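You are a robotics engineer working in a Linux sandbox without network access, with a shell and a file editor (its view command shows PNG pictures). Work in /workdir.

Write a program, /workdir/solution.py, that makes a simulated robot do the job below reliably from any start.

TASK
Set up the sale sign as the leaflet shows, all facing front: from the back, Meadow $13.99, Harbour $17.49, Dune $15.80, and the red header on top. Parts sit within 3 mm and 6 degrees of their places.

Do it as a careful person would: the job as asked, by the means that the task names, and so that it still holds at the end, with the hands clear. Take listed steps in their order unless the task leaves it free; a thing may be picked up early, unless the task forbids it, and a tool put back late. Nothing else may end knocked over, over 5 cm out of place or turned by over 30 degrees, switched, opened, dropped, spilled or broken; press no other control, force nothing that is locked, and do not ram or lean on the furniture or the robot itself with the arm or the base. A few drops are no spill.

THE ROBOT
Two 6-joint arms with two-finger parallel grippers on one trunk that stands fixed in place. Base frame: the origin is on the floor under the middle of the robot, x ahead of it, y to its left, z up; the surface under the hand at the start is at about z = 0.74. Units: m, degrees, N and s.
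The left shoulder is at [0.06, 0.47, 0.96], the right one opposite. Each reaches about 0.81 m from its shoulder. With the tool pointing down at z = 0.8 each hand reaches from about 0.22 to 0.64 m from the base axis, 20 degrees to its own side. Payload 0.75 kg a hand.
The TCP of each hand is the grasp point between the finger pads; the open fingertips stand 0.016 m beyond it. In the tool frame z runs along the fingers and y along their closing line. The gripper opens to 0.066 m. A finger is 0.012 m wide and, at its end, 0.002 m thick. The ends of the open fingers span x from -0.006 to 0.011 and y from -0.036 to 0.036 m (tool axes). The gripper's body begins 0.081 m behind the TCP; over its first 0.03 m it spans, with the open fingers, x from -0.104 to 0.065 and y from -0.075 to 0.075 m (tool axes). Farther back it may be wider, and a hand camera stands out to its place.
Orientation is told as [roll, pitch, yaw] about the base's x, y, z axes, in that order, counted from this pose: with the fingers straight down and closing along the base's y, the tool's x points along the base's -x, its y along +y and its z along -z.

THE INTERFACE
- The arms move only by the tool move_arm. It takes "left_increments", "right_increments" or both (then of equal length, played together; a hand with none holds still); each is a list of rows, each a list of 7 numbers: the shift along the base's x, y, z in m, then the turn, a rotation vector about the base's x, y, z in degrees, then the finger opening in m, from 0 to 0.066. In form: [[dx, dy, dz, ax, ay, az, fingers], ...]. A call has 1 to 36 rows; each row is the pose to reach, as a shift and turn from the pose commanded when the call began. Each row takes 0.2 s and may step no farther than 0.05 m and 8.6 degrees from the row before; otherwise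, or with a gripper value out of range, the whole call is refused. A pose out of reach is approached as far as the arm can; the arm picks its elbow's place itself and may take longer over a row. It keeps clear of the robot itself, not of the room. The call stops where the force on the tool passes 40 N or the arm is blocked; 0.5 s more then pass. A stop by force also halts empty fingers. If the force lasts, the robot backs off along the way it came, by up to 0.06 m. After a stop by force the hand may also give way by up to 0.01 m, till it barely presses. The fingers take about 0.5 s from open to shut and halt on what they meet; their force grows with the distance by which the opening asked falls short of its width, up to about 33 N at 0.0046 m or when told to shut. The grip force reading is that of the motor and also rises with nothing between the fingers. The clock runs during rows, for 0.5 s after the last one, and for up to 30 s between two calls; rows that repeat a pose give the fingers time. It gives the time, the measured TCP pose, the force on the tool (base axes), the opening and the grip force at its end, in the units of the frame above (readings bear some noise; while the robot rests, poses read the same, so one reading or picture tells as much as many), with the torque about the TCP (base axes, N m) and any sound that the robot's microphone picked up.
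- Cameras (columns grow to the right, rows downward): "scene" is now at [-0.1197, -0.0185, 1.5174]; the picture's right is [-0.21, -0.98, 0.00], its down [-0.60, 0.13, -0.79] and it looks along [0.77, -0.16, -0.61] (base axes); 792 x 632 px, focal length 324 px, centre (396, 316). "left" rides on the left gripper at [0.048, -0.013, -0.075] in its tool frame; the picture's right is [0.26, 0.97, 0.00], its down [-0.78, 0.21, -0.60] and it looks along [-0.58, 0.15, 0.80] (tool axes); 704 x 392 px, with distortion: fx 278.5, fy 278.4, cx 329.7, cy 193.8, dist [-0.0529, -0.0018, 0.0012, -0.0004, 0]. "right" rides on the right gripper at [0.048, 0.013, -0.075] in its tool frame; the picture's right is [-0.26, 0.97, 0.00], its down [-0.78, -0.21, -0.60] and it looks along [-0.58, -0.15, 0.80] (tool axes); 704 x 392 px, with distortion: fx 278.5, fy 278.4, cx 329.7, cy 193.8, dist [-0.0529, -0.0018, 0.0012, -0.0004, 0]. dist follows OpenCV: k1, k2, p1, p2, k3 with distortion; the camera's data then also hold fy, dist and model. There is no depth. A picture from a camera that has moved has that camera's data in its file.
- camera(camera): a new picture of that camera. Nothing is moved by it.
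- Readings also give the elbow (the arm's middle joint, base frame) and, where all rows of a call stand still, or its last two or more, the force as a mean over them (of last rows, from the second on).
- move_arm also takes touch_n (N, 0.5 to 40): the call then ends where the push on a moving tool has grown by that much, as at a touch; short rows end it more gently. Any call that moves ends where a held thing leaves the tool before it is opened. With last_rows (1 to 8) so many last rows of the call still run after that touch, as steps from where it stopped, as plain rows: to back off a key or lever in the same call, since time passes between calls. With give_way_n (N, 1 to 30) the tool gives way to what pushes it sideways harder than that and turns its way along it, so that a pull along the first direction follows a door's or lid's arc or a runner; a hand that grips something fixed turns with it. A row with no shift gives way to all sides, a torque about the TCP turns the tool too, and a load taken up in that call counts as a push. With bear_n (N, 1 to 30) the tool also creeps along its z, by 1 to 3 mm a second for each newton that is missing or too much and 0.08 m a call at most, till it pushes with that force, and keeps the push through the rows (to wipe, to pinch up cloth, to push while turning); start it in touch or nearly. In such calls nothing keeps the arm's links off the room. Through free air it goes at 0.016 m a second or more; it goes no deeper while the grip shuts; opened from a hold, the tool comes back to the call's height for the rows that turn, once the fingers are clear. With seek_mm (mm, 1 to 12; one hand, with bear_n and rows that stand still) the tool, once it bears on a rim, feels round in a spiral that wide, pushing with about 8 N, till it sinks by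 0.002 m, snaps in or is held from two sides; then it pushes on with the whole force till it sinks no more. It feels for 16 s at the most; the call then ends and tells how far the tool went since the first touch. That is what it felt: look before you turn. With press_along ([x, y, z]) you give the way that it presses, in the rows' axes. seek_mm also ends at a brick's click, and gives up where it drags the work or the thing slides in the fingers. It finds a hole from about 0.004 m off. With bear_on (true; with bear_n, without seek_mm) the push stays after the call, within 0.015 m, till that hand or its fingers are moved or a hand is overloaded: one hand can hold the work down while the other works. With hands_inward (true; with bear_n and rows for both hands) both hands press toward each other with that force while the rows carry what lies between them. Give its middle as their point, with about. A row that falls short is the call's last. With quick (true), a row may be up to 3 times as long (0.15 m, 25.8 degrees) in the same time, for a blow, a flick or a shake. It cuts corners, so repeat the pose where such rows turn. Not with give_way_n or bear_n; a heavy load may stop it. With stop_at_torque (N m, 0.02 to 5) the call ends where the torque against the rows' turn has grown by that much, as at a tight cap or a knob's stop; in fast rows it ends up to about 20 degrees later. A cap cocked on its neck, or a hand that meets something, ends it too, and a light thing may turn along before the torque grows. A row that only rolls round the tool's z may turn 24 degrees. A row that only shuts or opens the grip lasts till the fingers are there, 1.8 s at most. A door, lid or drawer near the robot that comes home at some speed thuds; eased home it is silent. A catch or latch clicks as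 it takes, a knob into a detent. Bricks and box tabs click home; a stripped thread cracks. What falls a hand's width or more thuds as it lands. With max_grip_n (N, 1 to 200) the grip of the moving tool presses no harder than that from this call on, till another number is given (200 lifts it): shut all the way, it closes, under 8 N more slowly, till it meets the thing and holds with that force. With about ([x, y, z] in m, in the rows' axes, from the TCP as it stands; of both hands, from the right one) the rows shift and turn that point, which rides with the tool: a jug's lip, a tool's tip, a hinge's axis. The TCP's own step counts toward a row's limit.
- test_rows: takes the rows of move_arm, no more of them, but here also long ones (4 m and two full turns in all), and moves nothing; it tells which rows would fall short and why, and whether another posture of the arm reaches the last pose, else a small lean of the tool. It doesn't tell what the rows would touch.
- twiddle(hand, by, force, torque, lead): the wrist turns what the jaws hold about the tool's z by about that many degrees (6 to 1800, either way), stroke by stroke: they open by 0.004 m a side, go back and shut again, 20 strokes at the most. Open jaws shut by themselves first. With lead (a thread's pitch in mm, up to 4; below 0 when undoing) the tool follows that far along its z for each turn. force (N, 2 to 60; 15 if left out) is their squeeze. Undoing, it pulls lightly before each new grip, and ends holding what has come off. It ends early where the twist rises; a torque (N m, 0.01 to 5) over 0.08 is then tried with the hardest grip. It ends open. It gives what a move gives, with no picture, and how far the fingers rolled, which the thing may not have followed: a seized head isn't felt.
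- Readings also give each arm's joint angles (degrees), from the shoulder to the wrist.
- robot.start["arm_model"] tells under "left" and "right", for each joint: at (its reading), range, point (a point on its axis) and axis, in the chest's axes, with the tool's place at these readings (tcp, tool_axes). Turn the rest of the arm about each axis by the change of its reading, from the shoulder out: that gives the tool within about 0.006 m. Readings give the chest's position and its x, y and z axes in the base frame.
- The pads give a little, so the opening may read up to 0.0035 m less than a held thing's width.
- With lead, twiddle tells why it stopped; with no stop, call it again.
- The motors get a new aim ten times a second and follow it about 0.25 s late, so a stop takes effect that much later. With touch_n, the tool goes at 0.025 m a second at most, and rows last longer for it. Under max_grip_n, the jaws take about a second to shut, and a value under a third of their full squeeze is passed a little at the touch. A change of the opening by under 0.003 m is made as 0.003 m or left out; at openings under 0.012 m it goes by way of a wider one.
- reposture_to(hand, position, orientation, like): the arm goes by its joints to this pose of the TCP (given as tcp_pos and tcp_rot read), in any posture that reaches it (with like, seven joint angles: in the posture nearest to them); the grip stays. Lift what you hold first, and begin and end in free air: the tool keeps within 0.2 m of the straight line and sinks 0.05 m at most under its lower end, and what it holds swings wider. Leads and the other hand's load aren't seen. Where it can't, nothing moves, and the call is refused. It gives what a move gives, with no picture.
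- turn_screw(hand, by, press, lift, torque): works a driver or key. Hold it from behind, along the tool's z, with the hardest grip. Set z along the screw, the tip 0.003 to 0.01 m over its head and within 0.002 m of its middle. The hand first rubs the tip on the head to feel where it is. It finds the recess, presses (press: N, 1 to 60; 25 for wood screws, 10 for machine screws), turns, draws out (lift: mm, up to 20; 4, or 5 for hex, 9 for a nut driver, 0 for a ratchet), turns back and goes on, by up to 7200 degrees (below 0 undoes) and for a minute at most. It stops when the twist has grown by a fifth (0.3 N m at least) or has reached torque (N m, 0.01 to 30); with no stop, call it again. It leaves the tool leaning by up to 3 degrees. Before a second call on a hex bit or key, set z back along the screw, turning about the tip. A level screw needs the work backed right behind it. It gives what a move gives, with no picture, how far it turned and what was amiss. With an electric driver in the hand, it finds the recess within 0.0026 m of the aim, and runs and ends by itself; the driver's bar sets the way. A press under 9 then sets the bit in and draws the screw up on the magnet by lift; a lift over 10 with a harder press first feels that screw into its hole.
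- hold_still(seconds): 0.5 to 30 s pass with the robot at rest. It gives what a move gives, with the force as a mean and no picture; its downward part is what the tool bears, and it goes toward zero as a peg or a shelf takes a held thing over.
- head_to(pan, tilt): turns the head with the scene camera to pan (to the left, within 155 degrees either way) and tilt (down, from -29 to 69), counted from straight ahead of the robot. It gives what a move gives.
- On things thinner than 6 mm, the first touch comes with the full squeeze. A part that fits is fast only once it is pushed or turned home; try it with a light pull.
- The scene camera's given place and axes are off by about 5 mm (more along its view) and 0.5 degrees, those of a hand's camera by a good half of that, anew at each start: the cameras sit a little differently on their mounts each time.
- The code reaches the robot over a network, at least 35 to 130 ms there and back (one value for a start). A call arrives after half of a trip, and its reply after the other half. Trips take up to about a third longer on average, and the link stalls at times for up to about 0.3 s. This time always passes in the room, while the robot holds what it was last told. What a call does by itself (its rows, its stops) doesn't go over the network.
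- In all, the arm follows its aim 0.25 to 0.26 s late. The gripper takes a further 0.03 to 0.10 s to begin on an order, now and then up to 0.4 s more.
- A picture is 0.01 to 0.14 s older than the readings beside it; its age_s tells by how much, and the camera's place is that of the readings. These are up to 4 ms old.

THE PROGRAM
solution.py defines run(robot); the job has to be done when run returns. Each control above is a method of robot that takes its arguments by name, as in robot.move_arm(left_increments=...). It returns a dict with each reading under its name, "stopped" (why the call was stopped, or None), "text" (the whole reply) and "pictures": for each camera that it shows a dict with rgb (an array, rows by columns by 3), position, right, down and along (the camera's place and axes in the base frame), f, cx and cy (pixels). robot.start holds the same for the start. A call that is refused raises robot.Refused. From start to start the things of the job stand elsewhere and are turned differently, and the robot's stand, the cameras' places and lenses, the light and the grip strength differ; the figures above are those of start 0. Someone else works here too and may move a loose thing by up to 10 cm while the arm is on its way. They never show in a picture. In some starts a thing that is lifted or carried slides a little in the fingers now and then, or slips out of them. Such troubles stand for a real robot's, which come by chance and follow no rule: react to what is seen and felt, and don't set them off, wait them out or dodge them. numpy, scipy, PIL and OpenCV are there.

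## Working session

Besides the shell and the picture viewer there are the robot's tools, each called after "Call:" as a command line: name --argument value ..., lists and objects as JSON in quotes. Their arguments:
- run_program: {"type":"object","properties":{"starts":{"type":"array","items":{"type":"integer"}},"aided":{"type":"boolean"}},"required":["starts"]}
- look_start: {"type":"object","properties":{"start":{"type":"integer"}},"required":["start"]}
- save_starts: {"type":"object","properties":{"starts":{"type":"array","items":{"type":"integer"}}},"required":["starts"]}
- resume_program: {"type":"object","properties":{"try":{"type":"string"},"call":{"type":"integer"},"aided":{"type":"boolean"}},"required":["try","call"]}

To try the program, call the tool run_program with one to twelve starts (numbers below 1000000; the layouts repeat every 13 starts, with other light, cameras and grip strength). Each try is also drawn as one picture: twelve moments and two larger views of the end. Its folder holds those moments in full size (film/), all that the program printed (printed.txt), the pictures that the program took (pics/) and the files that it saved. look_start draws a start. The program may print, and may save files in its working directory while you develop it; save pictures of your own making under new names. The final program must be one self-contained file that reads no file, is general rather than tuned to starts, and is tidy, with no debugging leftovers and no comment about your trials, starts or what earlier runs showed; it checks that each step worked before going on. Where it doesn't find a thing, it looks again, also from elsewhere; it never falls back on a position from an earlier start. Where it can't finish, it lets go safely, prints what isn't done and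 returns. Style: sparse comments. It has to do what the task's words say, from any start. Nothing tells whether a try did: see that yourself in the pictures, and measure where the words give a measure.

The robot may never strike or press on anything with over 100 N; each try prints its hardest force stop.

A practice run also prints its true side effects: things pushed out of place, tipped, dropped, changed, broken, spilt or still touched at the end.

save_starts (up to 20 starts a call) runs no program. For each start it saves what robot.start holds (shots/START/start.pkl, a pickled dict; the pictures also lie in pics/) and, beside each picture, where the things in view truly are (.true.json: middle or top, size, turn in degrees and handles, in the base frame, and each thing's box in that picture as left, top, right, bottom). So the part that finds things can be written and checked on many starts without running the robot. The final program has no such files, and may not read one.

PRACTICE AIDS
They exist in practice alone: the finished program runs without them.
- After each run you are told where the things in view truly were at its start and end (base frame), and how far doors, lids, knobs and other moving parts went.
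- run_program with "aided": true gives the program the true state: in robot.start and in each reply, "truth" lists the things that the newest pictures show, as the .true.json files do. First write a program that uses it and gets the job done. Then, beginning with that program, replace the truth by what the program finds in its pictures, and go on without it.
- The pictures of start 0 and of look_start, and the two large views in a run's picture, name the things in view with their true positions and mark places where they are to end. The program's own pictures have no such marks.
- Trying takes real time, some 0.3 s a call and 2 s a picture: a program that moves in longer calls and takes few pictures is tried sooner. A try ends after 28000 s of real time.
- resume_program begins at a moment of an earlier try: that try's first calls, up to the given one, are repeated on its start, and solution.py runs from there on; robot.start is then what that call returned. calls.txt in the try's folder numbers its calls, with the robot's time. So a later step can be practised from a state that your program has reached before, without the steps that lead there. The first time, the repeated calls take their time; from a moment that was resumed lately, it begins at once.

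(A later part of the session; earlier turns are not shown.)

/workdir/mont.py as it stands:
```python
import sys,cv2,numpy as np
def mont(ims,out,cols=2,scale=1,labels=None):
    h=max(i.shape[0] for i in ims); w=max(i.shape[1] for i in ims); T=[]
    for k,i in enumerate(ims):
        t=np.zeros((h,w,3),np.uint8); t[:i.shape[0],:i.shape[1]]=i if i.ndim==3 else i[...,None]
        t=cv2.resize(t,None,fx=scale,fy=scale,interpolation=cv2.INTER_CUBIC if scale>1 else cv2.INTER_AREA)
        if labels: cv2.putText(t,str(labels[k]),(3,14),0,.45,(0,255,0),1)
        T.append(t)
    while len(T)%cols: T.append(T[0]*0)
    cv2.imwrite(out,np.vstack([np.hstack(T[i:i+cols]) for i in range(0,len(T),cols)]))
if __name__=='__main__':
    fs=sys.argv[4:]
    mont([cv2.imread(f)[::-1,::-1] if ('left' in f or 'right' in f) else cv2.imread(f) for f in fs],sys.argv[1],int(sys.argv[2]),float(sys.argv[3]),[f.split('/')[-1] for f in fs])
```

View /workdir/v/a.png

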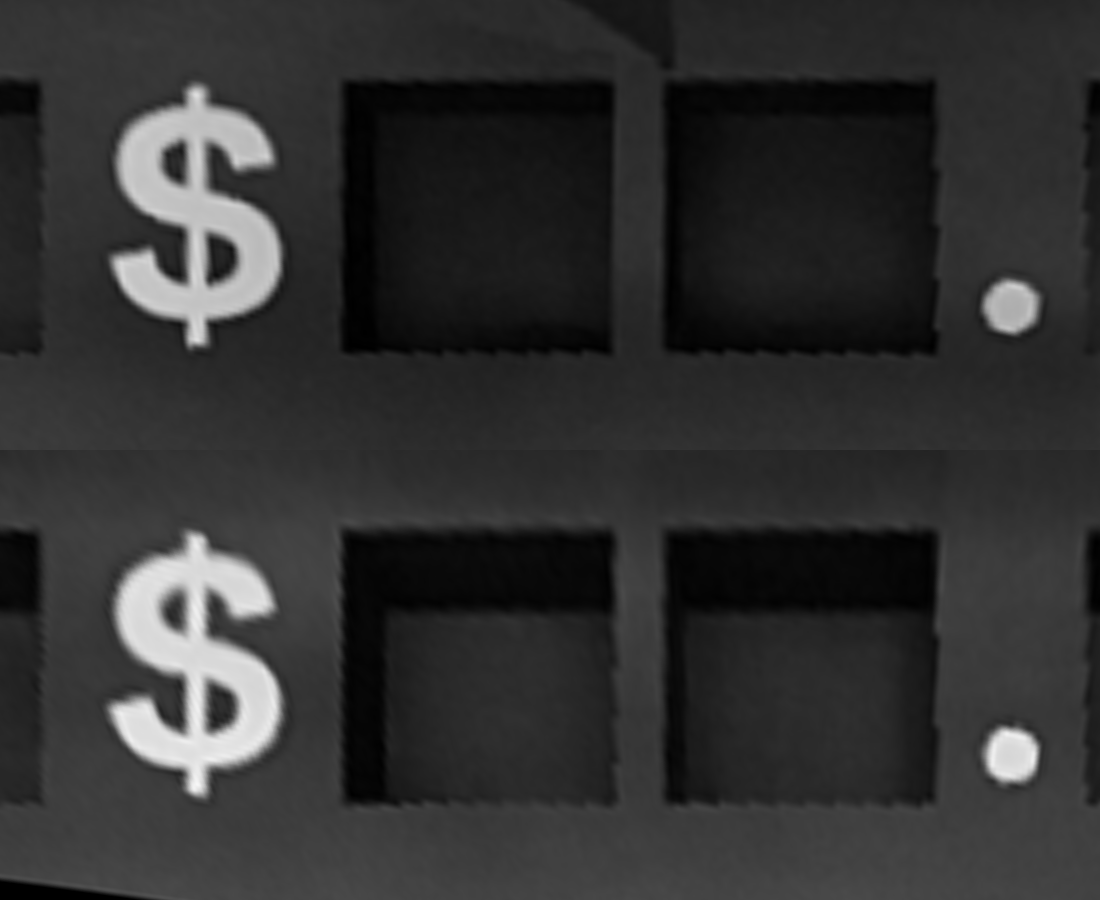

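```bash
mkdir -p /workdir/src; cd /workdir/src; cat > a_base.py <<'E'
"""Set up the sale sign: three rows of a style block and four digits, then the header."""
import itertools

import cv2
import numpy as np
from numpy.linalg import inv, norm
from scipy.spatial.transform import Rotation

MM = 1e-3
DEG = np.pi / 180
TABLE_Z = 0.74
RNG = np.random.default_rng(0)


# ---------------------------------------------------------------- frames

def pose(p=(0, 0, 0), R=np.eye(3)):
    R, p = np.asarray(R, float), np.asarray(p, float)
    M = np.zeros(np.broadcast_shapes(R.shape[:-2], p.shape[:-1]) + (4, 4))
    M[..., :3, :3], M[..., :3, 3], M[..., 3, 3] = R, p, 1
    return M


def rot(axis, angle):
    c, s = np.cos(angle), np.sin(angle)
    i, j = (axis + 1) % 3, (axis + 2) % 3
    R = np.zeros(np.shape(angle) + (3, 3))
    R[..., axis, axis] = 1
    R[..., i, i], R[..., i, j], R[..., j, i], R[..., j, j] = c, -s, s, c
    return R


def turn(axis, angle):
    return pose(R=rot(axis, angle))


def twist(x):
    x = np.asarray(x, float)
    return pose(x[..., :3], Rotation.from_rotvec(x[..., 3:]).as_matrix())


def untwist(M):
    return np.concatenate([M[..., :3, 3], Rotation.from_matrix(M[..., :3, :3]).as_rotvec()], -1)


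def apply(M, P):
    return np.asarray(P, float) @ np.swapaxes(M[..., :3, :3], -1, -2) + (M[..., None, :3, 3] if np.ndim(P) > 1 else M[..., :3, 3])


def shifted(M, d):
    return pose(d) @ M


def yaw_of(M):
    return np.arctan2(M[1, 0] - M[0, 1], M[0, 0] + M[1, 1])


def tilt_of(M):
    return np.arccos(np.clip(M[2, 2], -1, 1))


def angle_between(A, B):
    return norm(untwist(inv(A) @ B)[..., 3:], axis=-1)


def unit(v):
    return v / np.maximum(norm(v, axis=-1, keepdims=True), 1e-12)


def spread(shift, angle):
    """Covariance of a pose, from standard deviations in mm and degrees."""
    return np.diag(np.r_[np.ones(3) * shift * MM, np.ones(3) * angle * DEG] ** 2)


def moved_cov(cov, M):
    """A pose covariance of frame A, told in the frame B = A @ M."""
    Rt, p = M[:3, :3].T, M[:3, 3]
    A = np.block([[Rt, -Rt @ np.cross(np.eye(3), p)], [np.zeros((3, 3)), Rt]])
    return A @ cov @ A.T


def grid(*axes):
    return np.array(list(itertools.product(*axes)), float)
E
cat > b_vision.py <<'E'


# ---------------------------------------------------------------- pictures

# One finger in the tool frame, y counted from half the opening: its blade and its root.
BLADE = np.array([[x, y, z] for z, xs, ys in ((15.5, (0, 10), (0, 2.2)), (-42, (-21, 22), (6, 26)))
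                  for x in xs for y in ys]) * MM
ROOT = np.array([[x, y, z] for y in (6, 27) for x, z in
                 ((22, -42), (-21, -42), (-26, -62), (29, -48), (31, -56), (27, -64), (15, -70))]) * MM


def fingers(points, gap):
    return [points * [1, s, 1] + [0, s * gap / 2, 0] for s in (1, -1)]


def sample(image, uv):
    flat = np.asarray(uv, np.float32).reshape(-1, 2)
    padded = np.resize(flat, (-(-max(len(flat), 1) // 512), 512, 2))
    values = cv2.remap(image, padded, None, cv2.INTER_LINEAR, borderMode=cv2.BORDER_REPLICATE)
    return values.reshape((-1,) + image.shape[2:])[:len(flat)].reshape(np.shape(uv)[:-1] + image.shape[2:])


class Picture:
    def __init__(self, data):
        self.f = np.array([data["f"], data.get("fy", data["f"])])
        self.centre = np.array([data["cx"], data["cy"]])
        self.dist = np.array(data.get("dist", np.zeros(5)), float)
        axes = np.array([data["right"], data["down"], data["along"]]).T
        self.told = self.cam = pose(data["position"], Rotation.from_matrix(axes).as_matrix())
        self.rgb = cv2.GaussianBlur(np.asarray(data["rgb"], np.float32), (0, 0), 0.6)
        self.grey = self.rgb.mean(2)
        self.free = np.zeros(self.grey.shape, np.float32)
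        self.free[3:-3, 3:-3] = 1
        self.maps = {}

    def project(self, P):
        z = np.maximum(P[..., 2], 1e-3)
        x, y = P[..., 0] / z, P[..., 1] / z
        k1, k2, p1, p2, _ = self.dist
        r = np.minimum(x * x + y * y, 3.5)
        k = 1 + r * (k1 + k2 * r)
        uv = np.stack([x * k + 2 * p1 * x * y + p2 * (r + 2 * x * x),
                       y * k + 2 * p2 * x * y + p1 * (r + 2 * y * y)], -1)
        return np.clip(uv * self.f + self.centre, -3000, 3000)

    def pixels(self, P):
        return self.project(apply(inv(self.cam), P))

    def on_level(self, uv, z):
        matrix = np.array([[self.f[0], 0, self.centre[0]], [0, self.f[1], self.centre[1]], [0, 0, 1]])
        xy = cv2.undistortPoints(np.asarray(uv, float).reshape(-1, 1, 2), matrix, self.dist)[:, 0]
        rays = np.c_[xy, np.ones(len(xy))] @ self.cam[:3, :3].T
        return self.cam[:3, 3] + rays * ((z - self.cam[2, 3]) / np.minimum(rays[:, 2:], -1e-3))

    def hide(self, hull, margin=4):
        """Leave out the pixels of a convex body, given by its corners in the camera's frame."""
        P = (hull[:, None, None] + (hull[None] - hull[:, None])[:, :, None] * np.linspace(0, 1, 7)[:, None]).reshape(-1, 3)
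        P = P[(P[:, 2] > 0.004) & (np.hypot(P[:, 0], P[:, 1]) < 2 * P[:, 2])]
        if len(P):
            outline = cv2.convexHull(self.project(P).round().astype(np.int32))
            cv2.fillConvexPoly(self.free, outline, 0)
            cv2.polylines(self.free, [outline], True, 0, 2 * margin)

    def feature(self, name, blur=0):
        if (name, blur) not in self.maps:
            if blur:
                weight = cv2.GaussianBlur(self.free, (0, 0), blur) + 1e-6
                self.maps[name, blur] = cv2.GaussianBlur(self.feature(name) * self.free, (0, 0), blur) / weight
            elif name == "light":
                self.maps[name, blur] = np.log(self.grey + 8)
            else:
                self.maps[name, blur] = self.colour(name)
        return self.maps[name, blur]

    def colour(self, name):
        """How much each pixel has of a part's colour, from 0 to 1."""
        if "chroma" not in self.maps:
            logs = np.log(cv2.GaussianBlur(self.rgb, (0, 0), 0.8) + 12)
            chroma = np.dstack([logs[..., 0] - logs[..., 1], logs[..., 1] - logs[..., 2]])
            plain = (self.free > 0) & (self.grey > 0.6 * np.percentile(self.grey, 92)) & (norm(chroma, axis=2) < 0.25)
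            self.maps["chroma"] = chroma - (np.median(chroma[plain], 0) if plain.any() else 0)
            self.maps["white"] = np.median(self.grey[plain]) if plain.any() else self.grey.max()
        chroma = self.maps["chroma"]
        hue, width, strength, dimmest = COLOURS[name]
        off = (np.arctan2(chroma[..., 1], chroma[..., 0]) / DEG - hue + 180) % 360 - 180
        return (np.clip(2 - 2 * np.abs(off) / width, 0, 1) * np.clip(2 * norm(chroma, axis=2) / strength - 0.7, 0, 1)
                * np.clip(5 * (self.grey / self.maps["white"] / dimmest - 0.8), 0, 1)).astype(np.float32)


# Hue and its half width in degrees, strength, and least brightness against the table.
COLOURS = {"meadow": (82, 25, 0.5, 0.3), "harbour": (-135, 50, 0.2, 0.25),
           "dune": (-8, 35, 0.2, 0.45), "header": (5, 35, 0.8, 0.12)}


class Model:
    """What a thing looks like, in its own frame: oriented edge points and groups of shaded points."""

    def __init__(self):
        self.edge = np.zeros((0, 3))
        self.along = np.zeros((0, 3))
        self.sides = np.zeros((0, 2, 3))
        self.sign = np.zeros(0)
        self.shades = []

    def add_line(self, a, b, sides, step, sign=0):
        """sign: +1 if the picture is darker to the left of a -> b, as seen from outside."""
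        a, b = np.array(a, float), np.array(b, float)
        n = max(1, int(norm(b - a) / step))
        end = 0.5 if sign else 1.0
        self.edge = np.r_[self.edge, a + (b - a) * ((np.arange(n) + end) / (n - 1 + 2 * end))[:, None]]
        self.along = np.r_[self.along, np.tile(unit(b - a), (n, 1))]
        self.sides = np.r_[self.sides, np.tile(np.array(sides, float), (n, 1, 1))]
        self.sign = np.r_[self.sign, np.full(n, sign)]

    def add_outline(self, corners, normal, step, sign=0):
        for a, b in zip(corners, np.roll(corners, -1, 0)):
            if norm(b - a) > 0.6 * step or not sign:
                self.add_line(a, b, (normal, normal), step, sign)

    def add_shade(self, feature, points, values, normal=None):
        self.shades.append((feature, np.array(points, float), np.array(values, float), normal))

    def hidden(self, points, eye):
        return np.zeros(len(points), bool)

    def shades_from(self, eye):
        return [(feature, P, values) for feature, P, values, normal in self.shades
                if normal is None or unit(eye - P.mean(0)) @ normal > 0.15]


def behind_box(points, eye, box, half):
    """Which points a box (its pose, half sizes) hides from the eye."""
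    P, e = apply(inv(box), points), apply(inv(box), eye)
    d = e - P
    d[np.abs(d) < 1e-9] = 1e-9
    a, b = (-half - P) / d, (half - P) / d
    near, far = np.minimum(a, b).max(1), np.maximum(a, b).min(1)
    return (near < far) & (far > 0) & (near < 1)


def unseen(model, points, eye, screens):
    out = model.hidden(points, eye)
    for box, half in screens:
        out = out | behind_box(points, eye, box, half)
    return out


def likeness(pic, groups, K, blur):
    """Mean correlation between the shaded points and the picture, for each pose K (model to camera)."""
    total, count = 0, 0
    for feature, P, values in groups:
        uv = pic.project(apply(K, P))
        w = sample(pic.free, uv)
        seen = sample(pic.feature(feature, blur), uv)
        n = w.sum(-1, keepdims=True) + 1e-6
        a = values - (w * values).sum(-1, keepdims=True) / n
        b = seen - (w * seen).sum(-1, keepdims=True) / n
        r = (w * a * b).sum(-1) / np.sqrt(((w * a * a).sum(-1) + 0.1) * ((w * b * b).sum(-1) + 1e-3 * n[..., 0]))
        total, count = total + r * np.minimum(n[..., 0] / 40, 1), count + 1
    return total / max(count, 1)


def open_groups(model, eye, screens):
    groups = []
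    for feature, P, values in model.shades_from(eye):
        keep = ~unseen(model, P, eye, screens)
        if keep.sum() > 10:
            groups.append((feature, P[keep], values[keep]))
    return groups


def search(pic, model, K, cov, screens=(), rounds=9, n=250):
    """Coarse pose by the cross-entropy method, about K with covariance cov."""
    groups = open_groups(model, inv(K)[:3, 3], screens)
    if not groups:
        return K
    some = groups[0][1]
    some = some[sample(pic.free, pic.project(apply(K, some))) > 0][::7]
    some = some if len(some) else groups[0][1][::7]
    prior, mean = inv(cov), np.zeros(6)
    cov = cov * 2
    for _ in range(rounds):
        x = np.r_[[mean], RNG.multivariate_normal(mean, cov, n)]
        Ks = K @ twist(x)
        scatter = np.median(pic.project(apply(Ks[:40], some)).std(0))
        blur = int(np.clip(2 ** np.floor(np.log2(scatter / 3 + 1e-6)), 1, model.coarsest))
        score = likeness(pic, groups, Ks, blur) - 0.002 * np.einsum("ni,ij,nj->n", x, prior, x)
        best = x[np.argsort(-score)[:n // 10]]
        mean, cov = best.mean(0), 0.7 * np.cov(best.T) + 0.25 * cov
    return K @ twist(mean)


def find_edges(pic, uv, tangent, sign, reach):
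    """The nearest strong edge across each point: its offset in pixels, its strength, the normals."""
    normal = np.c_[-tangent[:, 1], tangent[:, 0]]
    s = np.arange(-reach - 1, reach + 1.01, 0.5)
    wide = np.where(sign == 0, 1.5, 0.5)[:, None, None, None]
    at = (uv[:, None, None] + normal[:, None, None] * s[:, None, None]
          + tangent[:, None, None] * wide * np.arange(-1, 2)[:, None])
    profile = sample(pic.rgb, at).mean(2)
    slope = profile[:, 2:] - profile[:, :-2]
    g = np.where(sign[:, None] == 0, norm(slope, axis=2) / 3 ** 0.5, slope.mean(2) * sign[:, None])
    s = s[1:-1]
    peak = (g[:, 1:-1] >= g[:, 2:]) & (g[:, 1:-1] > g[:, :-2])
    k = np.argmax(np.sqrt(np.maximum(g[:, 1:-1], 0)) * peak * np.exp(-0.7 * (s[1:-1] / reach) ** 2), 1) + 1
    i = np.arange(len(k))
    a, b, c = g[i, k - 1], g[i, k], g[i, k + 1]
    return s[k] + np.clip(0.25 * (a - c) / np.minimum(a - 2 * b + c, -1e-6), -0.5, 0.5), b * peak[i, k - 1], normal


class Fit:
    def __init__(self, K, info, support, count):
        self.K, self.info, self.support, self.count = K, info, support, count


def track(pic, model, K, cov, screens=(), reaches=(5, 3, 2, 2), anchor=None):
    """Fit the model's edges to the picture. cov is that of the pose `anchor` (K if not given)."""
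    anchor, prior = K if anchor is None else anchor, inv(cov)
    steps = twist(np.eye(6) * 1e-5)
    info, support, count = np.zeros((6, 6)), 0, 0
    for reach in reaches:
        eye = inv(K)[:3, 3]
        facing = np.einsum("nkj,nj->nk", model.sides, unit(eye - model.edge)).max(1)
        uv = pic.project(apply(K, model.edge))
        keep = (facing > 0.12) & (sample(pic.free, uv) > 0.99)
        keep[keep] = ~unseen(model, model.edge[keep], eye, screens)
        count = keep.sum()
        if count < 12:
            return Fit(K, np.zeros((6, 6)), 0, count)
        P, uv = model.edge[keep], uv[keep]
        tangent = unit(pic.project(apply(K, P + 1e-4 * model.along[keep])) - uv)
        offset, strength, normal = find_edges(pic, uv, tangent, model.sign[keep], reach)
        target = uv + normal * offset[:, None]
        trust = np.clip(strength / 5 - 0.2, 0, 1)
        for _ in range(3):
            uv = pic.project(apply(K, P))
            r = ((target - uv) * normal).sum(1)
            J = ((pic.project(apply(K @ steps, P)) - uv) * normal).sum(2).T / 1e-5
            w = trust / (1 + (r / (reach / 4)) ** 2) / (reach / 3) ** 2
            info = J.T @ (J * w[:, None])
            K = K @ twist(np.linalg.solve(info + prior, J.T @ (w * r) - prior @ untwist(inv(anchor) @ K)))
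        support = np.mean((np.abs(r) < 0.8) & (trust > 0.1))
    return Fit(K, info, support, count)


def locate(pic, model, K, cov, screens=(), tries=2, enough=0.6):
    """The best of a few coarse searches, each followed by the edge fit."""
    best = None
    for _ in range(tries):
        fit = track(pic, model, search(pic, model, K, cov, screens), cov * 4, screens, anchor=K)
        if best is None or fit.support > best.support:
            best = fit
        if best.support > enough:
            break
    return best


# ---------------------------------------------------------------- the stand

# The stand's frame: origin under the middle of its front edge, x to the back, y to the left.
HALF_WIDTH = 0.125
STEP_X = np.array([0, 66, 132, 198, 224.5]) * MM
STEP_Z = np.array([19.0, 31.3, 43.6, 55.8]) * MM
POCKET_X = 33.2 * MM
POCKET_Y = np.array([84.5, 12.1, -20.0, -62.1, -94.2]) * MM
POCKET_HALF = np.array([[13.6, 28.6]] + [[13.6, 13.6]] * 4) * MM
POCKET_DEPTH = 9 * MM
SLOT_X = 212.1 * MM
SLOT_HALF = np.array([3.6, 101.0]) * MM
DOLLAR = ("46.5,40.4 44.8,41.3 44,44 42.5,46.9 39.4,48.3 36.7,48 33.8,45.6 32.2,41.4 26.9,41.2 27.6,43.8 "
          "30,45 29.2,48.8 26.2,47.8 23.7,44.6 22.9,41.3 20.5,41.1 20.6,39.6 23.1,39.4 23.8,35.7 25,33.6 "
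          "28.1,32 31,32.2 33.4,33.5 34.6,35.2 36,39.3 40.7,39.4 40.5,38.1 38.1,36.3 38.8,32.8 42.1,34 "
          "43.4,35.5 44.5,39.2")
UP, FRONT, LEFT = np.array([0, 0, 1.]), np.array([-1., 0, 0]), np.array([0, 1., 0])


def polygon(text):
    return np.array([pair.split(",") for pair in text.split()], float) * MM


def inside(outline, points):
    outline = (outline / MM).astype(np.float32)
    return np.array([cv2.pointPolygonTest(outline, (x / MM, y / MM), False) > 0 for x, y in points[:, :2]])


def rectangle(x, y, z, hx, hy):
    return np.array([[x - hx, y - hy, z], [x + hx, y - hy, z], [x + hx, y + hy, z], [x - hx, y + hy, z]])


def stand_height(P, pockets=True):
    x, y = P[..., 0], P[..., 1]
    step = np.clip(np.searchsorted(STEP_X, x) - 1, 0, 3)
    z = STEP_Z[step]
    if pockets:
        in_row = (step < 3) & (np.abs(x - STEP_X[step] - POCKET_X) < POCKET_HALF[0, 0])
        z = z - POCKET_DEPTH * (in_row & (np.abs(y[..., None] - POCKET_Y) < POCKET_HALF[:, 1]).any(-1))
    return np.where((x > 0) & (x < STEP_X[4]) & (np.abs(y) < HALF_WIDTH), z, 0)


class Stand(Model):
    coarsest = 8

    def __init__(self):
        super().__init__()
        w, dollar = HALF_WIDTH, polygon(DOLLAR)
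        circle = np.array([24.3, -41.1]) * MM + 2.65 * MM * rot(2, np.arange(10) * np.pi / 5)[:, :2, 0]
        self.add_line((0, -w, 0), (0, w, 0), (FRONT, FRONT), 5 * MM)
        points, values = [], []
        for i, z in enumerate(STEP_Z):
            x0, x1 = STEP_X[i:i + 2]
            self.add_outline(rectangle((x0 + x1) / 2, 0, z, (x1 - x0) / 2, w), UP, 4 * MM)
            low = STEP_Z[i - 1] if i else 0
            for s in (1, -1):
                self.add_line((x0, s * w, low), (x0, s * w, z), (FRONT, s * LEFT), 3 * MM)
            riser = grid([x0], np.linspace(-0.12, 0.12, 14), [(z + low) / 2])
            top = grid([x0 + 5 * MM, x1 - 5 * MM], np.linspace(-0.12, 0.12, 14), [z])
            points += [riser, top]
            values += [np.zeros(len(riser)), np.full(len(top), 0.35)]
            if i == 3:
                break
            x = x0 + POCKET_X
            for y, (hx, hy) in zip(POCKET_Y, POCKET_HALF):
                self.add_outline(rectangle(x, y, z, hx, hy), UP, 2.5 * MM)
                self.add_line((x + hx, y - hy, z - POCKET_DEPTH), (x + hx, y + hy, z - POCKET_DEPTH), (UP, UP), 5 * MM)
                wall = grid([x + hx], y + np.array([-0.7, 0, 0.7]) * hy, [z - POCKET_DEPTH / 2])
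                rim = grid(x + np.array([-8, 8]) * MM, y + np.array([-1, 1]) * (hy + 2.4 * MM), [z])
                points += [wall, rim]
                values += [np.full(3, -0.2), np.full(4, 0.35)]
            for outline, step in ((dollar, 3.2 * MM), (circle, 2.2 * MM)):
                self.add_outline(np.c_[outline + [x0, 0], np.full(len(outline), z + 0.2 * MM)], UP, 1.6 * MM, -1)
                lo, hi = outline.min(0) - step, outline.max(0) + step
                marks = grid(np.arange(lo[0], hi[0], step), np.arange(lo[1], hi[1], step), [z])
                points.append(marks + [x0, 0, 0])
                values.append(np.where(inside(outline, marks), 1, 0.35))
        self.add_outline(rectangle(SLOT_X, 0, STEP_Z[3], *SLOT_HALF), UP, 4 * MM)
        sides = grid(np.arange(5, 220, 12) * MM, [-w - 6 * MM, w + 6 * MM], [0])
        sides[:, 2] = stand_height(sides * [1, 0, 1], False)
        around = np.r_[grid([-20 * MM, -10 * MM], np.linspace(-w, w, 18), [0]), sides,
                       grid([STEP_X[4] + 8 * MM], np.linspace(-w, w, 12), [STEP_Z[3]])]
        self.add_shade("light", np.concatenate(points + [around]), np.concatenate(values + [np.ones(len(around))]))

    def hidden(self, points, eye):
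        rays = points[:, None] + unit(eye - points)[:, None] * (np.geomspace(1.5, 70, 14) * MM)[:, None]
        return (rays[..., 2] < stand_height(rays) - 0.1 * MM).any(1)


class Fingertips(Model):
    """The outline of the open fingers, which shows how the camera sits on the hand."""

    def __init__(self, gap):
        super().__init__()
        tip, tip_out, heel, back, knee = np.array(
            [[9.8, 0, 15.5], [9.6, 2.6, 15.5], [0, 0, 15.5], [-21.1, 5.8, -42.5], [21.1, 26.3, -41]]) * MM
        for s in (1, -1):
            for a, b, t0, t1, step, sign in ((tip, heel, 0.1, 0.9, 1.2, s), (heel, back, 0.04, 0.6, 2.5, s),
                                             (tip_out, knee, 0.05, 0.55, 2.5, -s)):
                ends = [(a + t * (b - a)) * [1, s, 1] + [0, s * gap / 2, 0] for t in (t0, t1)]
                self.add_line(*ends, (-UP, -UP), step * MM, sign)
E
cd ..; cat > build.sh <<'E'
#!/bin/bash
cd /workdir; cat src/[a-y]_*.py > core.py
if [ -n "$1" ]; then cat core.py "$1" > solution.py; fi
E
chmod +x build.sh; ./build.sh; cat > t_sign.py <<'E'
from core import *
import pickle,time,ik
from lib0 import rpy
from mont import mont
np.set_printoptions(precision=2,suppress=True,linewidth=200)
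X,mm,_=pickle.load(open('fing.pkl','rb')); MOUNT={'left':X['left']@twist(mm[0]),'right':X['right']@twist(mm[1])}
ST=Stand(); S=pose((.472,-.104,.74)); out=[]; ims=[]; print(len(ST.edge),len(ST.shades[0][1]))
def draw(pic,model,K,screens=()):
    im=(255*(np.clip(pic.rgb[...,::-1],0,255)/255)**.6).astype('u1').copy(); uv=pic.project(apply(K,model.edge))
    for u in uv[~unseen(model,model.edge,inv(K)[:3,3],screens)&(sample(pic.free,uv)>.9)]: im[int(u[1]+.5),int(u[0]+.5)]=(0,255,0)
    return im[::-1,::-1]
for f in 'abc':
  for i,l in enumerate(pickle.load(open(f'log_{f}.pkl','rb'))):
    if l['cam']!='right' or l['tag'] in('finger','side'): continue
    r=l['read']; pic=Picture(l['pic']); tool=pic.told@inv(X['right']); cam=tool@MOUNT['right']
    for V in (BLADE,ROOT):
        for F in fingers(V,r['right_finger_gap']): pic.hide(apply(inv(MOUNT['right']),F))
    K=inv(cam)@S; t=time.time()
    cov=moved_cov(spread(10,3),inv(tool@pose((0,0,-.2)))@S)
    fit=locate(pic,ST,K,cov,tries=4); true=S@inv(fit.K)@inv(MOUNT['right']); d=np.r_[(true[:3,3]-tool[:3,3])*1e3,untwist(true@inv(tool))[3:]/DEG]
    print(f,i,l['tag'],tool[:3,3],'%.2f %d %.2fs'%(fit.support,fit.count,time.time()-t),d,r['right_joint angles'] if l['tag']=='' else '')
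    out.append((f,i,l['tag'],tool,true,fit,r))
    if f=='a' : ims.append(draw(pic,ST,fit.K))
pickle.dump(out,open('true.pkl','wb')); mont(ims[1:9],'v/a.png',2)
E
python3 t_sign.py
```

```text
1731 696
a 0  [ 0.36 -0.1   0.93] 1.00 42 0.14s [ 7.46 -2.23 -4.01 -1.26 -0.13  3.59] [50.8, 25.6, 0.0, 78.6, 0.0, 76.1, 50.9]
a 1  [ 0.41 -0.1   0.87] 0.99 1457 0.14s [ 4.62  3.73 -3.15 -2.43 -0.36  3.03] [46.1, 36.7, 0.0, 71.9, 0.0, 71.7, 46.0]
a 2  [ 0.5  -0.16  0.86] 0.97 1132 0.11s [ 4.13  3.72 -3.5  -2.33 -0.09  2.96] [35.3, 42.2, 0.0, 64.3, 0.1, 73.6, 35.2]
a 3  [ 0.5  -0.16  0.9 ] 0.98 825 0.10s [ -8.06  -2.7  -20.67  -3.9    3.67   2.03] [31.4, 62.8, 0.0, 18.6, 11.4, 114.6, 34.6]
a 4  [ 0.6  -0.16  0.87] 0.99 623 0.09s [ 3.83  5.7  -2.6  -3.36 -0.44  2.3 ] [34.9, 44.4, 0.0, 61.5, -20.7, 52.9, 44.1]
a 5  [ 0.63 -0.11  0.9 ] 0.24 197 0.35s [-10.05  10.75  10.44  -0.03   3.02  -0.66] [41.3, 48.9, 0.0, 56.2, -46.3, 44.1, 66.2]
a 6  [ 0.63 -0.1   0.87] 0.95 311 0.08s [ 3.3   8.26  0.83 -3.8  -1.14  1.41] [41.4, 51.9, 0.0, 57.3, -50.6, 40.8, 72.0]
a 7  [ 0.63 -0.02  0.93] 0.27 362 0.29s [-14.46   4.43 -39.    -1.83   8.88   0.73] [42.6, 56.2, 0.0, 38.2, -25.8, 41.1, 34.8]
a 8  [ 0.63 -0.2   0.9 ] 0.24 183 0.29s [-30.48   5.59  -8.87   7.2    2.32  -4.1 ] [32.9, 36.9, 0.0, 78.1, -50.1, 32.1, 67.5]
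a 9  [ 0.58 -0.39  0.86] 0.50 150 0.36s [  8.95  28.07 -18.28   2.79   1.45   4.76] [8.6, 39.5, 0.0, 68.7, 0.6, 71.8, 8.2]
a 10  [ 0.59 -0.39  0.81] 0.17 146 0.38s [-2.34 14.4  23.52  0.86 -1.04  1.11] [9.9, 33.4, 0.0, 95.5, -11.3, 24.1, 19.1]
a 11  [ 0.62 -0.52  0.86] 0.80 558 0.26s [ 0.58  8.36 -0.52 -2.    1.15  2.75] [-5.2, 50.1, 0.0, 49.3, 1.0, 82.2, -75.0]
a 12  [ 0.42 -0.33  0.82] 0.27 416 0.41s [50.84 -7.07 33.01  0.96 -8.39 -0.03] [20.8, 21.3, 0.0, 111.0, 1.3, 47.2, -9.1]
a 18  [ 0.4  -0.1   0.99] 1.00 905 0.11s [ 4.38  3.36 -3.69 -2.39 -0.64  2.42] [47.3, 30.8, 0.0, 58.2, -0.1, 91.5, 47.6]
b 11 fr [ 0.55 -0.13  0.86] 0.94 986 0.14s [ 3.9   4.46 -2.86 -2.79 -0.24  2.56] 
b 12 fr [ 0.55 -0.13  0.86] 0.95 981 0.10s [ 3.86  4.48 -2.82 -2.79 -0.23  2.57] 
b 13 fr [ 0.55 -0.13  0.86] 0.94 977 0.13s [ 4.01  4.53 -2.89 -2.76 -0.25  2.55] 
b 14 fr [ 0.55 -0.13  0.87] 0.95 978 0.10s [ 3.79  4.4  -3.06 -2.77 -0.26  2.49] 
b 15 fr [ 0.55 -0.13  0.88] 0.95 971 0.13s [ 3.92  4.42 -2.94 -2.77 -0.25  2.44] 
b 16 fr [ 0.55 -0.13  0.87] 0.94 974 0.10s [ 3.95  4.19 -2.83 -2.79 -0.26  2.51] 
b 17 fr [ 0.55 -0.13  0.86] 0.94 969 0.13s [ 3.86  4.63 -2.87 -2.8  -0.25  2.57] 
b 18 fr [ 0.55 -0.13  0.85] 0.95 964 0.10s [ 3.93  4.24 -3.09 -2.82 -0.25  2.6 ] 
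b 19 fr [ 0.55 -0.13  0.84] 0.93 948 0.13s [ 4.13  4.49 -3.02 -2.78 -0.23  2.66] 
b 20 fr [ 0.55 -0.13  0.83] 0.93 943 0.10s [ 4.25  4.63 -3.   -2.77 -0.2   2.71] 
b 21 fr [ 0.55 -0.13  0.83] 0.93 955 0.13s [ 4.09  4.39 -2.93 -2.76 -0.2   2.69] 
b 22 fr [ 0.55 -0.13  0.84] 0.93 961 0.10s [ 3.88  4.45 -3.03 -2.75 -0.19  2.64] 
b 23 fr [ 0.55 -0.13  0.84] 0.93 962 0.13s [ 3.82  4.46 -3.07 -2.75 -0.2   2.64] 
b 24 fr [ 0.55 -0.13  0.85] 0.94 951 0.10s [ 3.95  4.51 -3.15 -2.79 -0.24  2.56] 
b 25 fr [ 0.56 -0.13  0.86] 0.94 915 0.13s [ 4.09  4.73 -2.95 -2.81 -0.22  2.48] 
b 26 fr [ 0.56 -0.13  0.86] 0.94 907 0.10s [ 3.82  4.68 -2.98 -2.81 -0.22  2.46] 
b 27 fr [ 0.55 -0.13  0.84] 0.94 924 0.13s [ 3.93  4.36 -3.28 -2.76 -0.19  2.58] 
b 28 fr [ 0.55 -0.14  0.84] 0.93 947 0.10s [ 4.06  4.18 -3.32 -2.72 -0.15  2.67] 
b 29 fr [ 0.54 -0.13  0.84] 0.94 951 0.13s [ 4.1   4.3  -3.16 -2.71 -0.16  2.68] 
b 30 fr [ 0.54 -0.13  0.84] 0.94 969 0.10s [ 4.24  4.2  -3.17 -2.72 -0.16  2.71] 
b 31 fr [ 0.53 -0.13  0.84] 0.94 986 0.13s [ 4.15  4.45 -3.13 -2.71 -0.17  2.74] 
b 32 fr [ 0.54 -0.13  0.85] 0.93 997 0.10s [ 4.21  4.5  -3.12 -2.76 -0.2   2.65] 
b 33 fr [ 0.55 -0.13  0.86] 0.94 975 0.13s [ 4.24  4.41 -2.85 -2.8  -0.27  2.58] 
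b 34 fr [ 0.55 -0.13  0.86] 0.95 975 0.10s [ 4.24  4.39 -2.95 -2.79 -0.27  2.58] 
b 35 fr [ 0.55 -0.13  0.86] 0.94 970 0.13s [ 4.15  4.42 -2.87 -2.79 -0.26  2.53] 
b 36 fr [ 0.55 -0.12  0.86] 0.94 985 0.10s [ 3.93  4.47 -3.21 -2.82 -0.27  2.51] 
b 37 fr [ 0.55 -0.12  0.86] 0.95 987 0.13s [ 3.95  4.32 -3.09 -2.82 -0.28  2.51] 
b 38 fr [ 0.55 -0.13  0.85] 0.94 980 0.10s [ 4.04  4.27 -2.99 -2.76 -0.23  2.59] 
b 39 fr [ 0.54 -0.13  0.84] 0.93 959 0.13s [ 4.18  4.2  -3.1  -2.73 -0.17  2.65] 
b 40 fr [ 0.54 -0.14  0.84] 0.93 944 0.10s [ 3.98  4.28 -3.21 -2.72 -0.15  2.68] 
b 41 fr [ 0.54 -0.14  0.84] 0.93 929 0.13s [ 4.05  4.39 -3.15 -2.71 -0.15  2.71] 
b 42 fr [ 0.54 -0.14  0.84] 0.93 929 0.10s [ 4.15  4.31 -2.91 -2.72 -0.13  2.69] 
b 43 fr [ 0.55 -0.14  0.85] 0.93 944 0.13s [ 4.23  4.43 -2.88 -2.75 -0.2   2.66] 
b 44 fr [ 0.55 -0.13  0.85] 0.94 958 0.10s [ 4.13  4.47 -2.73 -2.79 -0.23  2.59] 
b 45 fr [ 0.55 -0.13  0.86] 0.94 962 0.13s [ 3.75  4.3  -2.94 -2.8  -0.24  2.57] 
c 0 j4 [ 0.58 -0.14  0.87] 0.98 716 0.12s [ 3.97  5.16 -2.6  -3.14 -0.25  2.39] 
c 1 j4 [ 0.57 -0.14  0.87] 0.98 721 0.11s [ 4.07  5.04 -2.58 -3.14 -0.23  2.41] 
c 2 j4 [ 0.57 -0.15  0.87] 0.99 731 0.10s [ 4.2   4.93 -2.52 -3.12 -0.17  2.42] 
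c 3 j4 [ 0.57 -0.15  0.87] 0.98 723 0.12s [ 3.83  5.16 -2.44 -3.12 -0.22  2.41] 
c 4 j4 [ 0.58 -0.14  0.86] 0.98 704 0.11s [ 4.04  5.1  -2.48 -3.14 -0.25  2.42] 
c 5 j4 [ 0.58 -0.14  0.87] 0.98 691 0.09s [ 3.98  5.33 -2.58 -3.16 -0.26  2.4 ] 
c 6 j4 [ 0.58 -0.14  0.87] 0.98 694 0.12s [ 4.06  5.18 -2.67 -3.16 -0.26  2.38] 
c 7 j4 [ 0.58 -0.14  0.87] 0.99 695 0.09s [ 3.99  5.4  -2.79 -3.19 -0.31  2.37] 
c 8 j4 [ 0.58 -0.14  0.87] 0.99 697 0.12s [ 3.85  5.35 -2.65 -3.19 -0.31  2.38] 
c 9 j4 [ 0.58 -0.14  0.87] 0.99 689 0.11s [ 4.08  5.33 -2.78 -3.19 -0.26  2.39] 
c 10 j4 [ 0.58 -0.14  0.87] 0.99 680 0.09s [ 4.13  4.92 -2.49 -3.17 -0.29  2.4 ] 
c 11 j4 [ 0.58 -0.14  0.86] 0.98 687 0.12s [ 4.09  5.05 -2.42 -3.17 -0.25  2.42] 
c 12 j3 [ 0.58 -0.14  0.86] 0.98 710 0.09s [ 4.07  5.11 -2.88 -3.14 -0.24  2.44] 
c 13 j3 [ 0.57 -0.14  0.86] 0.99 718 0.09s [ 3.97  5.1  -2.78 -3.14 -0.27  2.42] 
c 14 j3 [ 0.57 -0.14  0.86] 0.98 719 0.12s [ 3.92  5.   -2.9  -3.12 -0.24  2.45] 
c 15 j3 [ 0.58 -0.14  0.86] 0.98 718 0.11s [ 3.85  5.05 -2.81 -3.15 -0.28  2.46] 
c 16 j3 [ 0.58 -0.14  0.86] 0.98 704 0.09s [ 4.09  5.17 -2.78 -3.15 -0.26  2.43] 
c 17 j3 [ 0.58 -0.14  0.86] 0.99 699 0.12s [ 4.02  5.13 -2.78 -3.16 -0.22  2.42] 
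c 18 j3 [ 0.58 -0.14  0.86] 0.98 683 0.09s [ 3.86  5.13 -2.53 -3.15 -0.24  2.41] 
c 19 j3 [ 0.58 -0.15  0.86] 0.98 680 0.12s [ 4.01  5.16 -2.57 -3.15 -0.23  2.41] 
c 20 j3 [ 0.58 -0.15  0.86] 0.99 675 0.11s [ 4.14  5.32 -2.2  -3.18 -0.21  2.36] 
c 21 j3 [ 0.58 -0.15  0.86] 0.99 677 0.09s [ 4.23  5.2  -2.39 -3.18 -0.21  2.38] 
c 22 j3 [ 0.58 -0.14  0.86] 0.98 679 0.12s [ 4.04  5.01 -2.53 -3.16 -0.22  2.4 ] 
c 23 j3 [ 0.58 -0.14  0.86] 0.99 696 0.09s [ 4.04  5.2  -2.68 -3.16 -0.23  2.44] 
c 24 j5 [ 0.58 -0.14  0.86] 0.99 700 0.12s [ 4.03  5.18 -2.52 -3.16 -0.21  2.41] 
c 25 j5 [ 0.58 -0.14  0.86] 0.98 704 0.11s [ 4.17  5.15 -2.6  -3.14 -0.22  2.41] 
c 26 j5 [ 0.58 -0.14  0.86] 0.99 703 0.09s [ 4.18  5.21 -2.51 -3.17 -0.23  2.41] 
c 27 j5 [ 0.58 -0.14  0.86] 0.98 703 0.12s [ 4.01  5.07 -2.42 -3.15 -0.23  2.42] 
c 28 j5 [ 0.58 -0.14  0.86] 0.99 699 0.09s [ 3.96  5.21 -2.43 -3.14 -0.23  2.41] 
c 29 j5 [ 0.58 -0.14  0.86] 0.99 699 0.12s [ 4.13  5.18 -2.72 -3.15 -0.24  2.43] 
c 30 j5 [ 0.58 -0.14  0.86] 0.99 702 0.11s [ 4.12  5.18 -2.58 -3.15 -0.24  2.4 ] 
c 31 j5 [ 0.58 -0.14  0.86] 0.99 708 0.09s [ 4.25  5.23 -2.46 -3.15 -0.22  2.39] 
c 32 j5 [ 0.58 -0.14  0.86] 0.98 696 0.12s [ 4.26  5.24 -2.68 -3.14 -0.22  2.38] 
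c 33 j5 [ 0.58 -0.14  0.86] 0.98 707 0.11s [ 4.16  5.2  -2.55 -3.16 -0.25  2.39] 
c 34 j5 [ 0.58 -0.14  0.86] 0.99 710 0.09s [ 3.9   5.09 -2.51 -3.13 -0.23  2.42] 
c 35 j5 [ 0.58 -0.14  0.86] 0.98 700 0.09s [ 3.94  5.26 -2.64 -3.14 -0.22  2.42] 
c 36 j0 [ 0.58 -0.14  0.86] 0.98 700 0.09s [ 4.02  5.16 -2.53 -3.15 -0.23  2.42] 
c 37 j0 [ 0.58 -0.14  0.86] 0.99 702 0.12s [ 4.17  5.08 -2.34 -3.16 -0.21  2.42] 
c 38 j0 [ 0.57 -0.14  0.86] 0.98 711 0.11s [ 4.15  5.02 -2.55 -3.17 -0.24  2.39] 
c 39 j0 [ 0.57 -0.14  0.86] 0.98 711 0.09s [ 4.24  5.05 -2.42 -3.16 -0.23  2.4 ] 
c 40 j0 [ 0.58 -0.14  0.86] 0.98 711 0.12s [ 4.05  5.12 -2.45 -3.15 -0.2   2.39] 
c 41 j0 [ 0.58 -0.14  0.86] 0.98 700 0.11s [ 3.86  5.09 -2.65 -3.16 -0.24  2.39] 
c 42 j0 [ 0.58 -0.14  0.86] 0.99 695 0.09s [ 4.31  5.19 -2.45 -3.14 -0.23  2.43] 
c 43 j0 [ 0.58 -0.14  0.86] 0.99 688 0.12s [ 4.04  5.15 -2.45 -3.15 -0.2   2.42] 
c 44 j0 [ 0.58 -0.15  0.86] 0.99 679 0.09s [ 4.09  5.05 -2.54 -3.16 -0.22  2.42] 
c 45 j0 [ 0.58 -0.15  0.86] 0.99 678 0.12s [ 4.09  5.05 -2.51 -3.16 -0.22  2.42] 
c 46 j0 [ 0.58 -0.15  0.86] 0.98 681 0.09s [ 4.05  5.17 -2.51 -3.14 -0.22  2.42] 
c 47 j0 [ 0.58 -0.14  0.86] 0.99 688 0.08s [ 4.02  5.08 -2.46 -3.15 -0.25  2.39] 
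c 48 h [ 0.59 -0.39  0.86] 0.39 224 0.33s [ 5.38 27.16 19.05 -3.25  0.05  2.31] 
c 49 h [ 0.64 -0.39  0.84] 0.26 167 0.23s [-4.97 44.14 -3.91  0.6  -0.75  5.73] 
```

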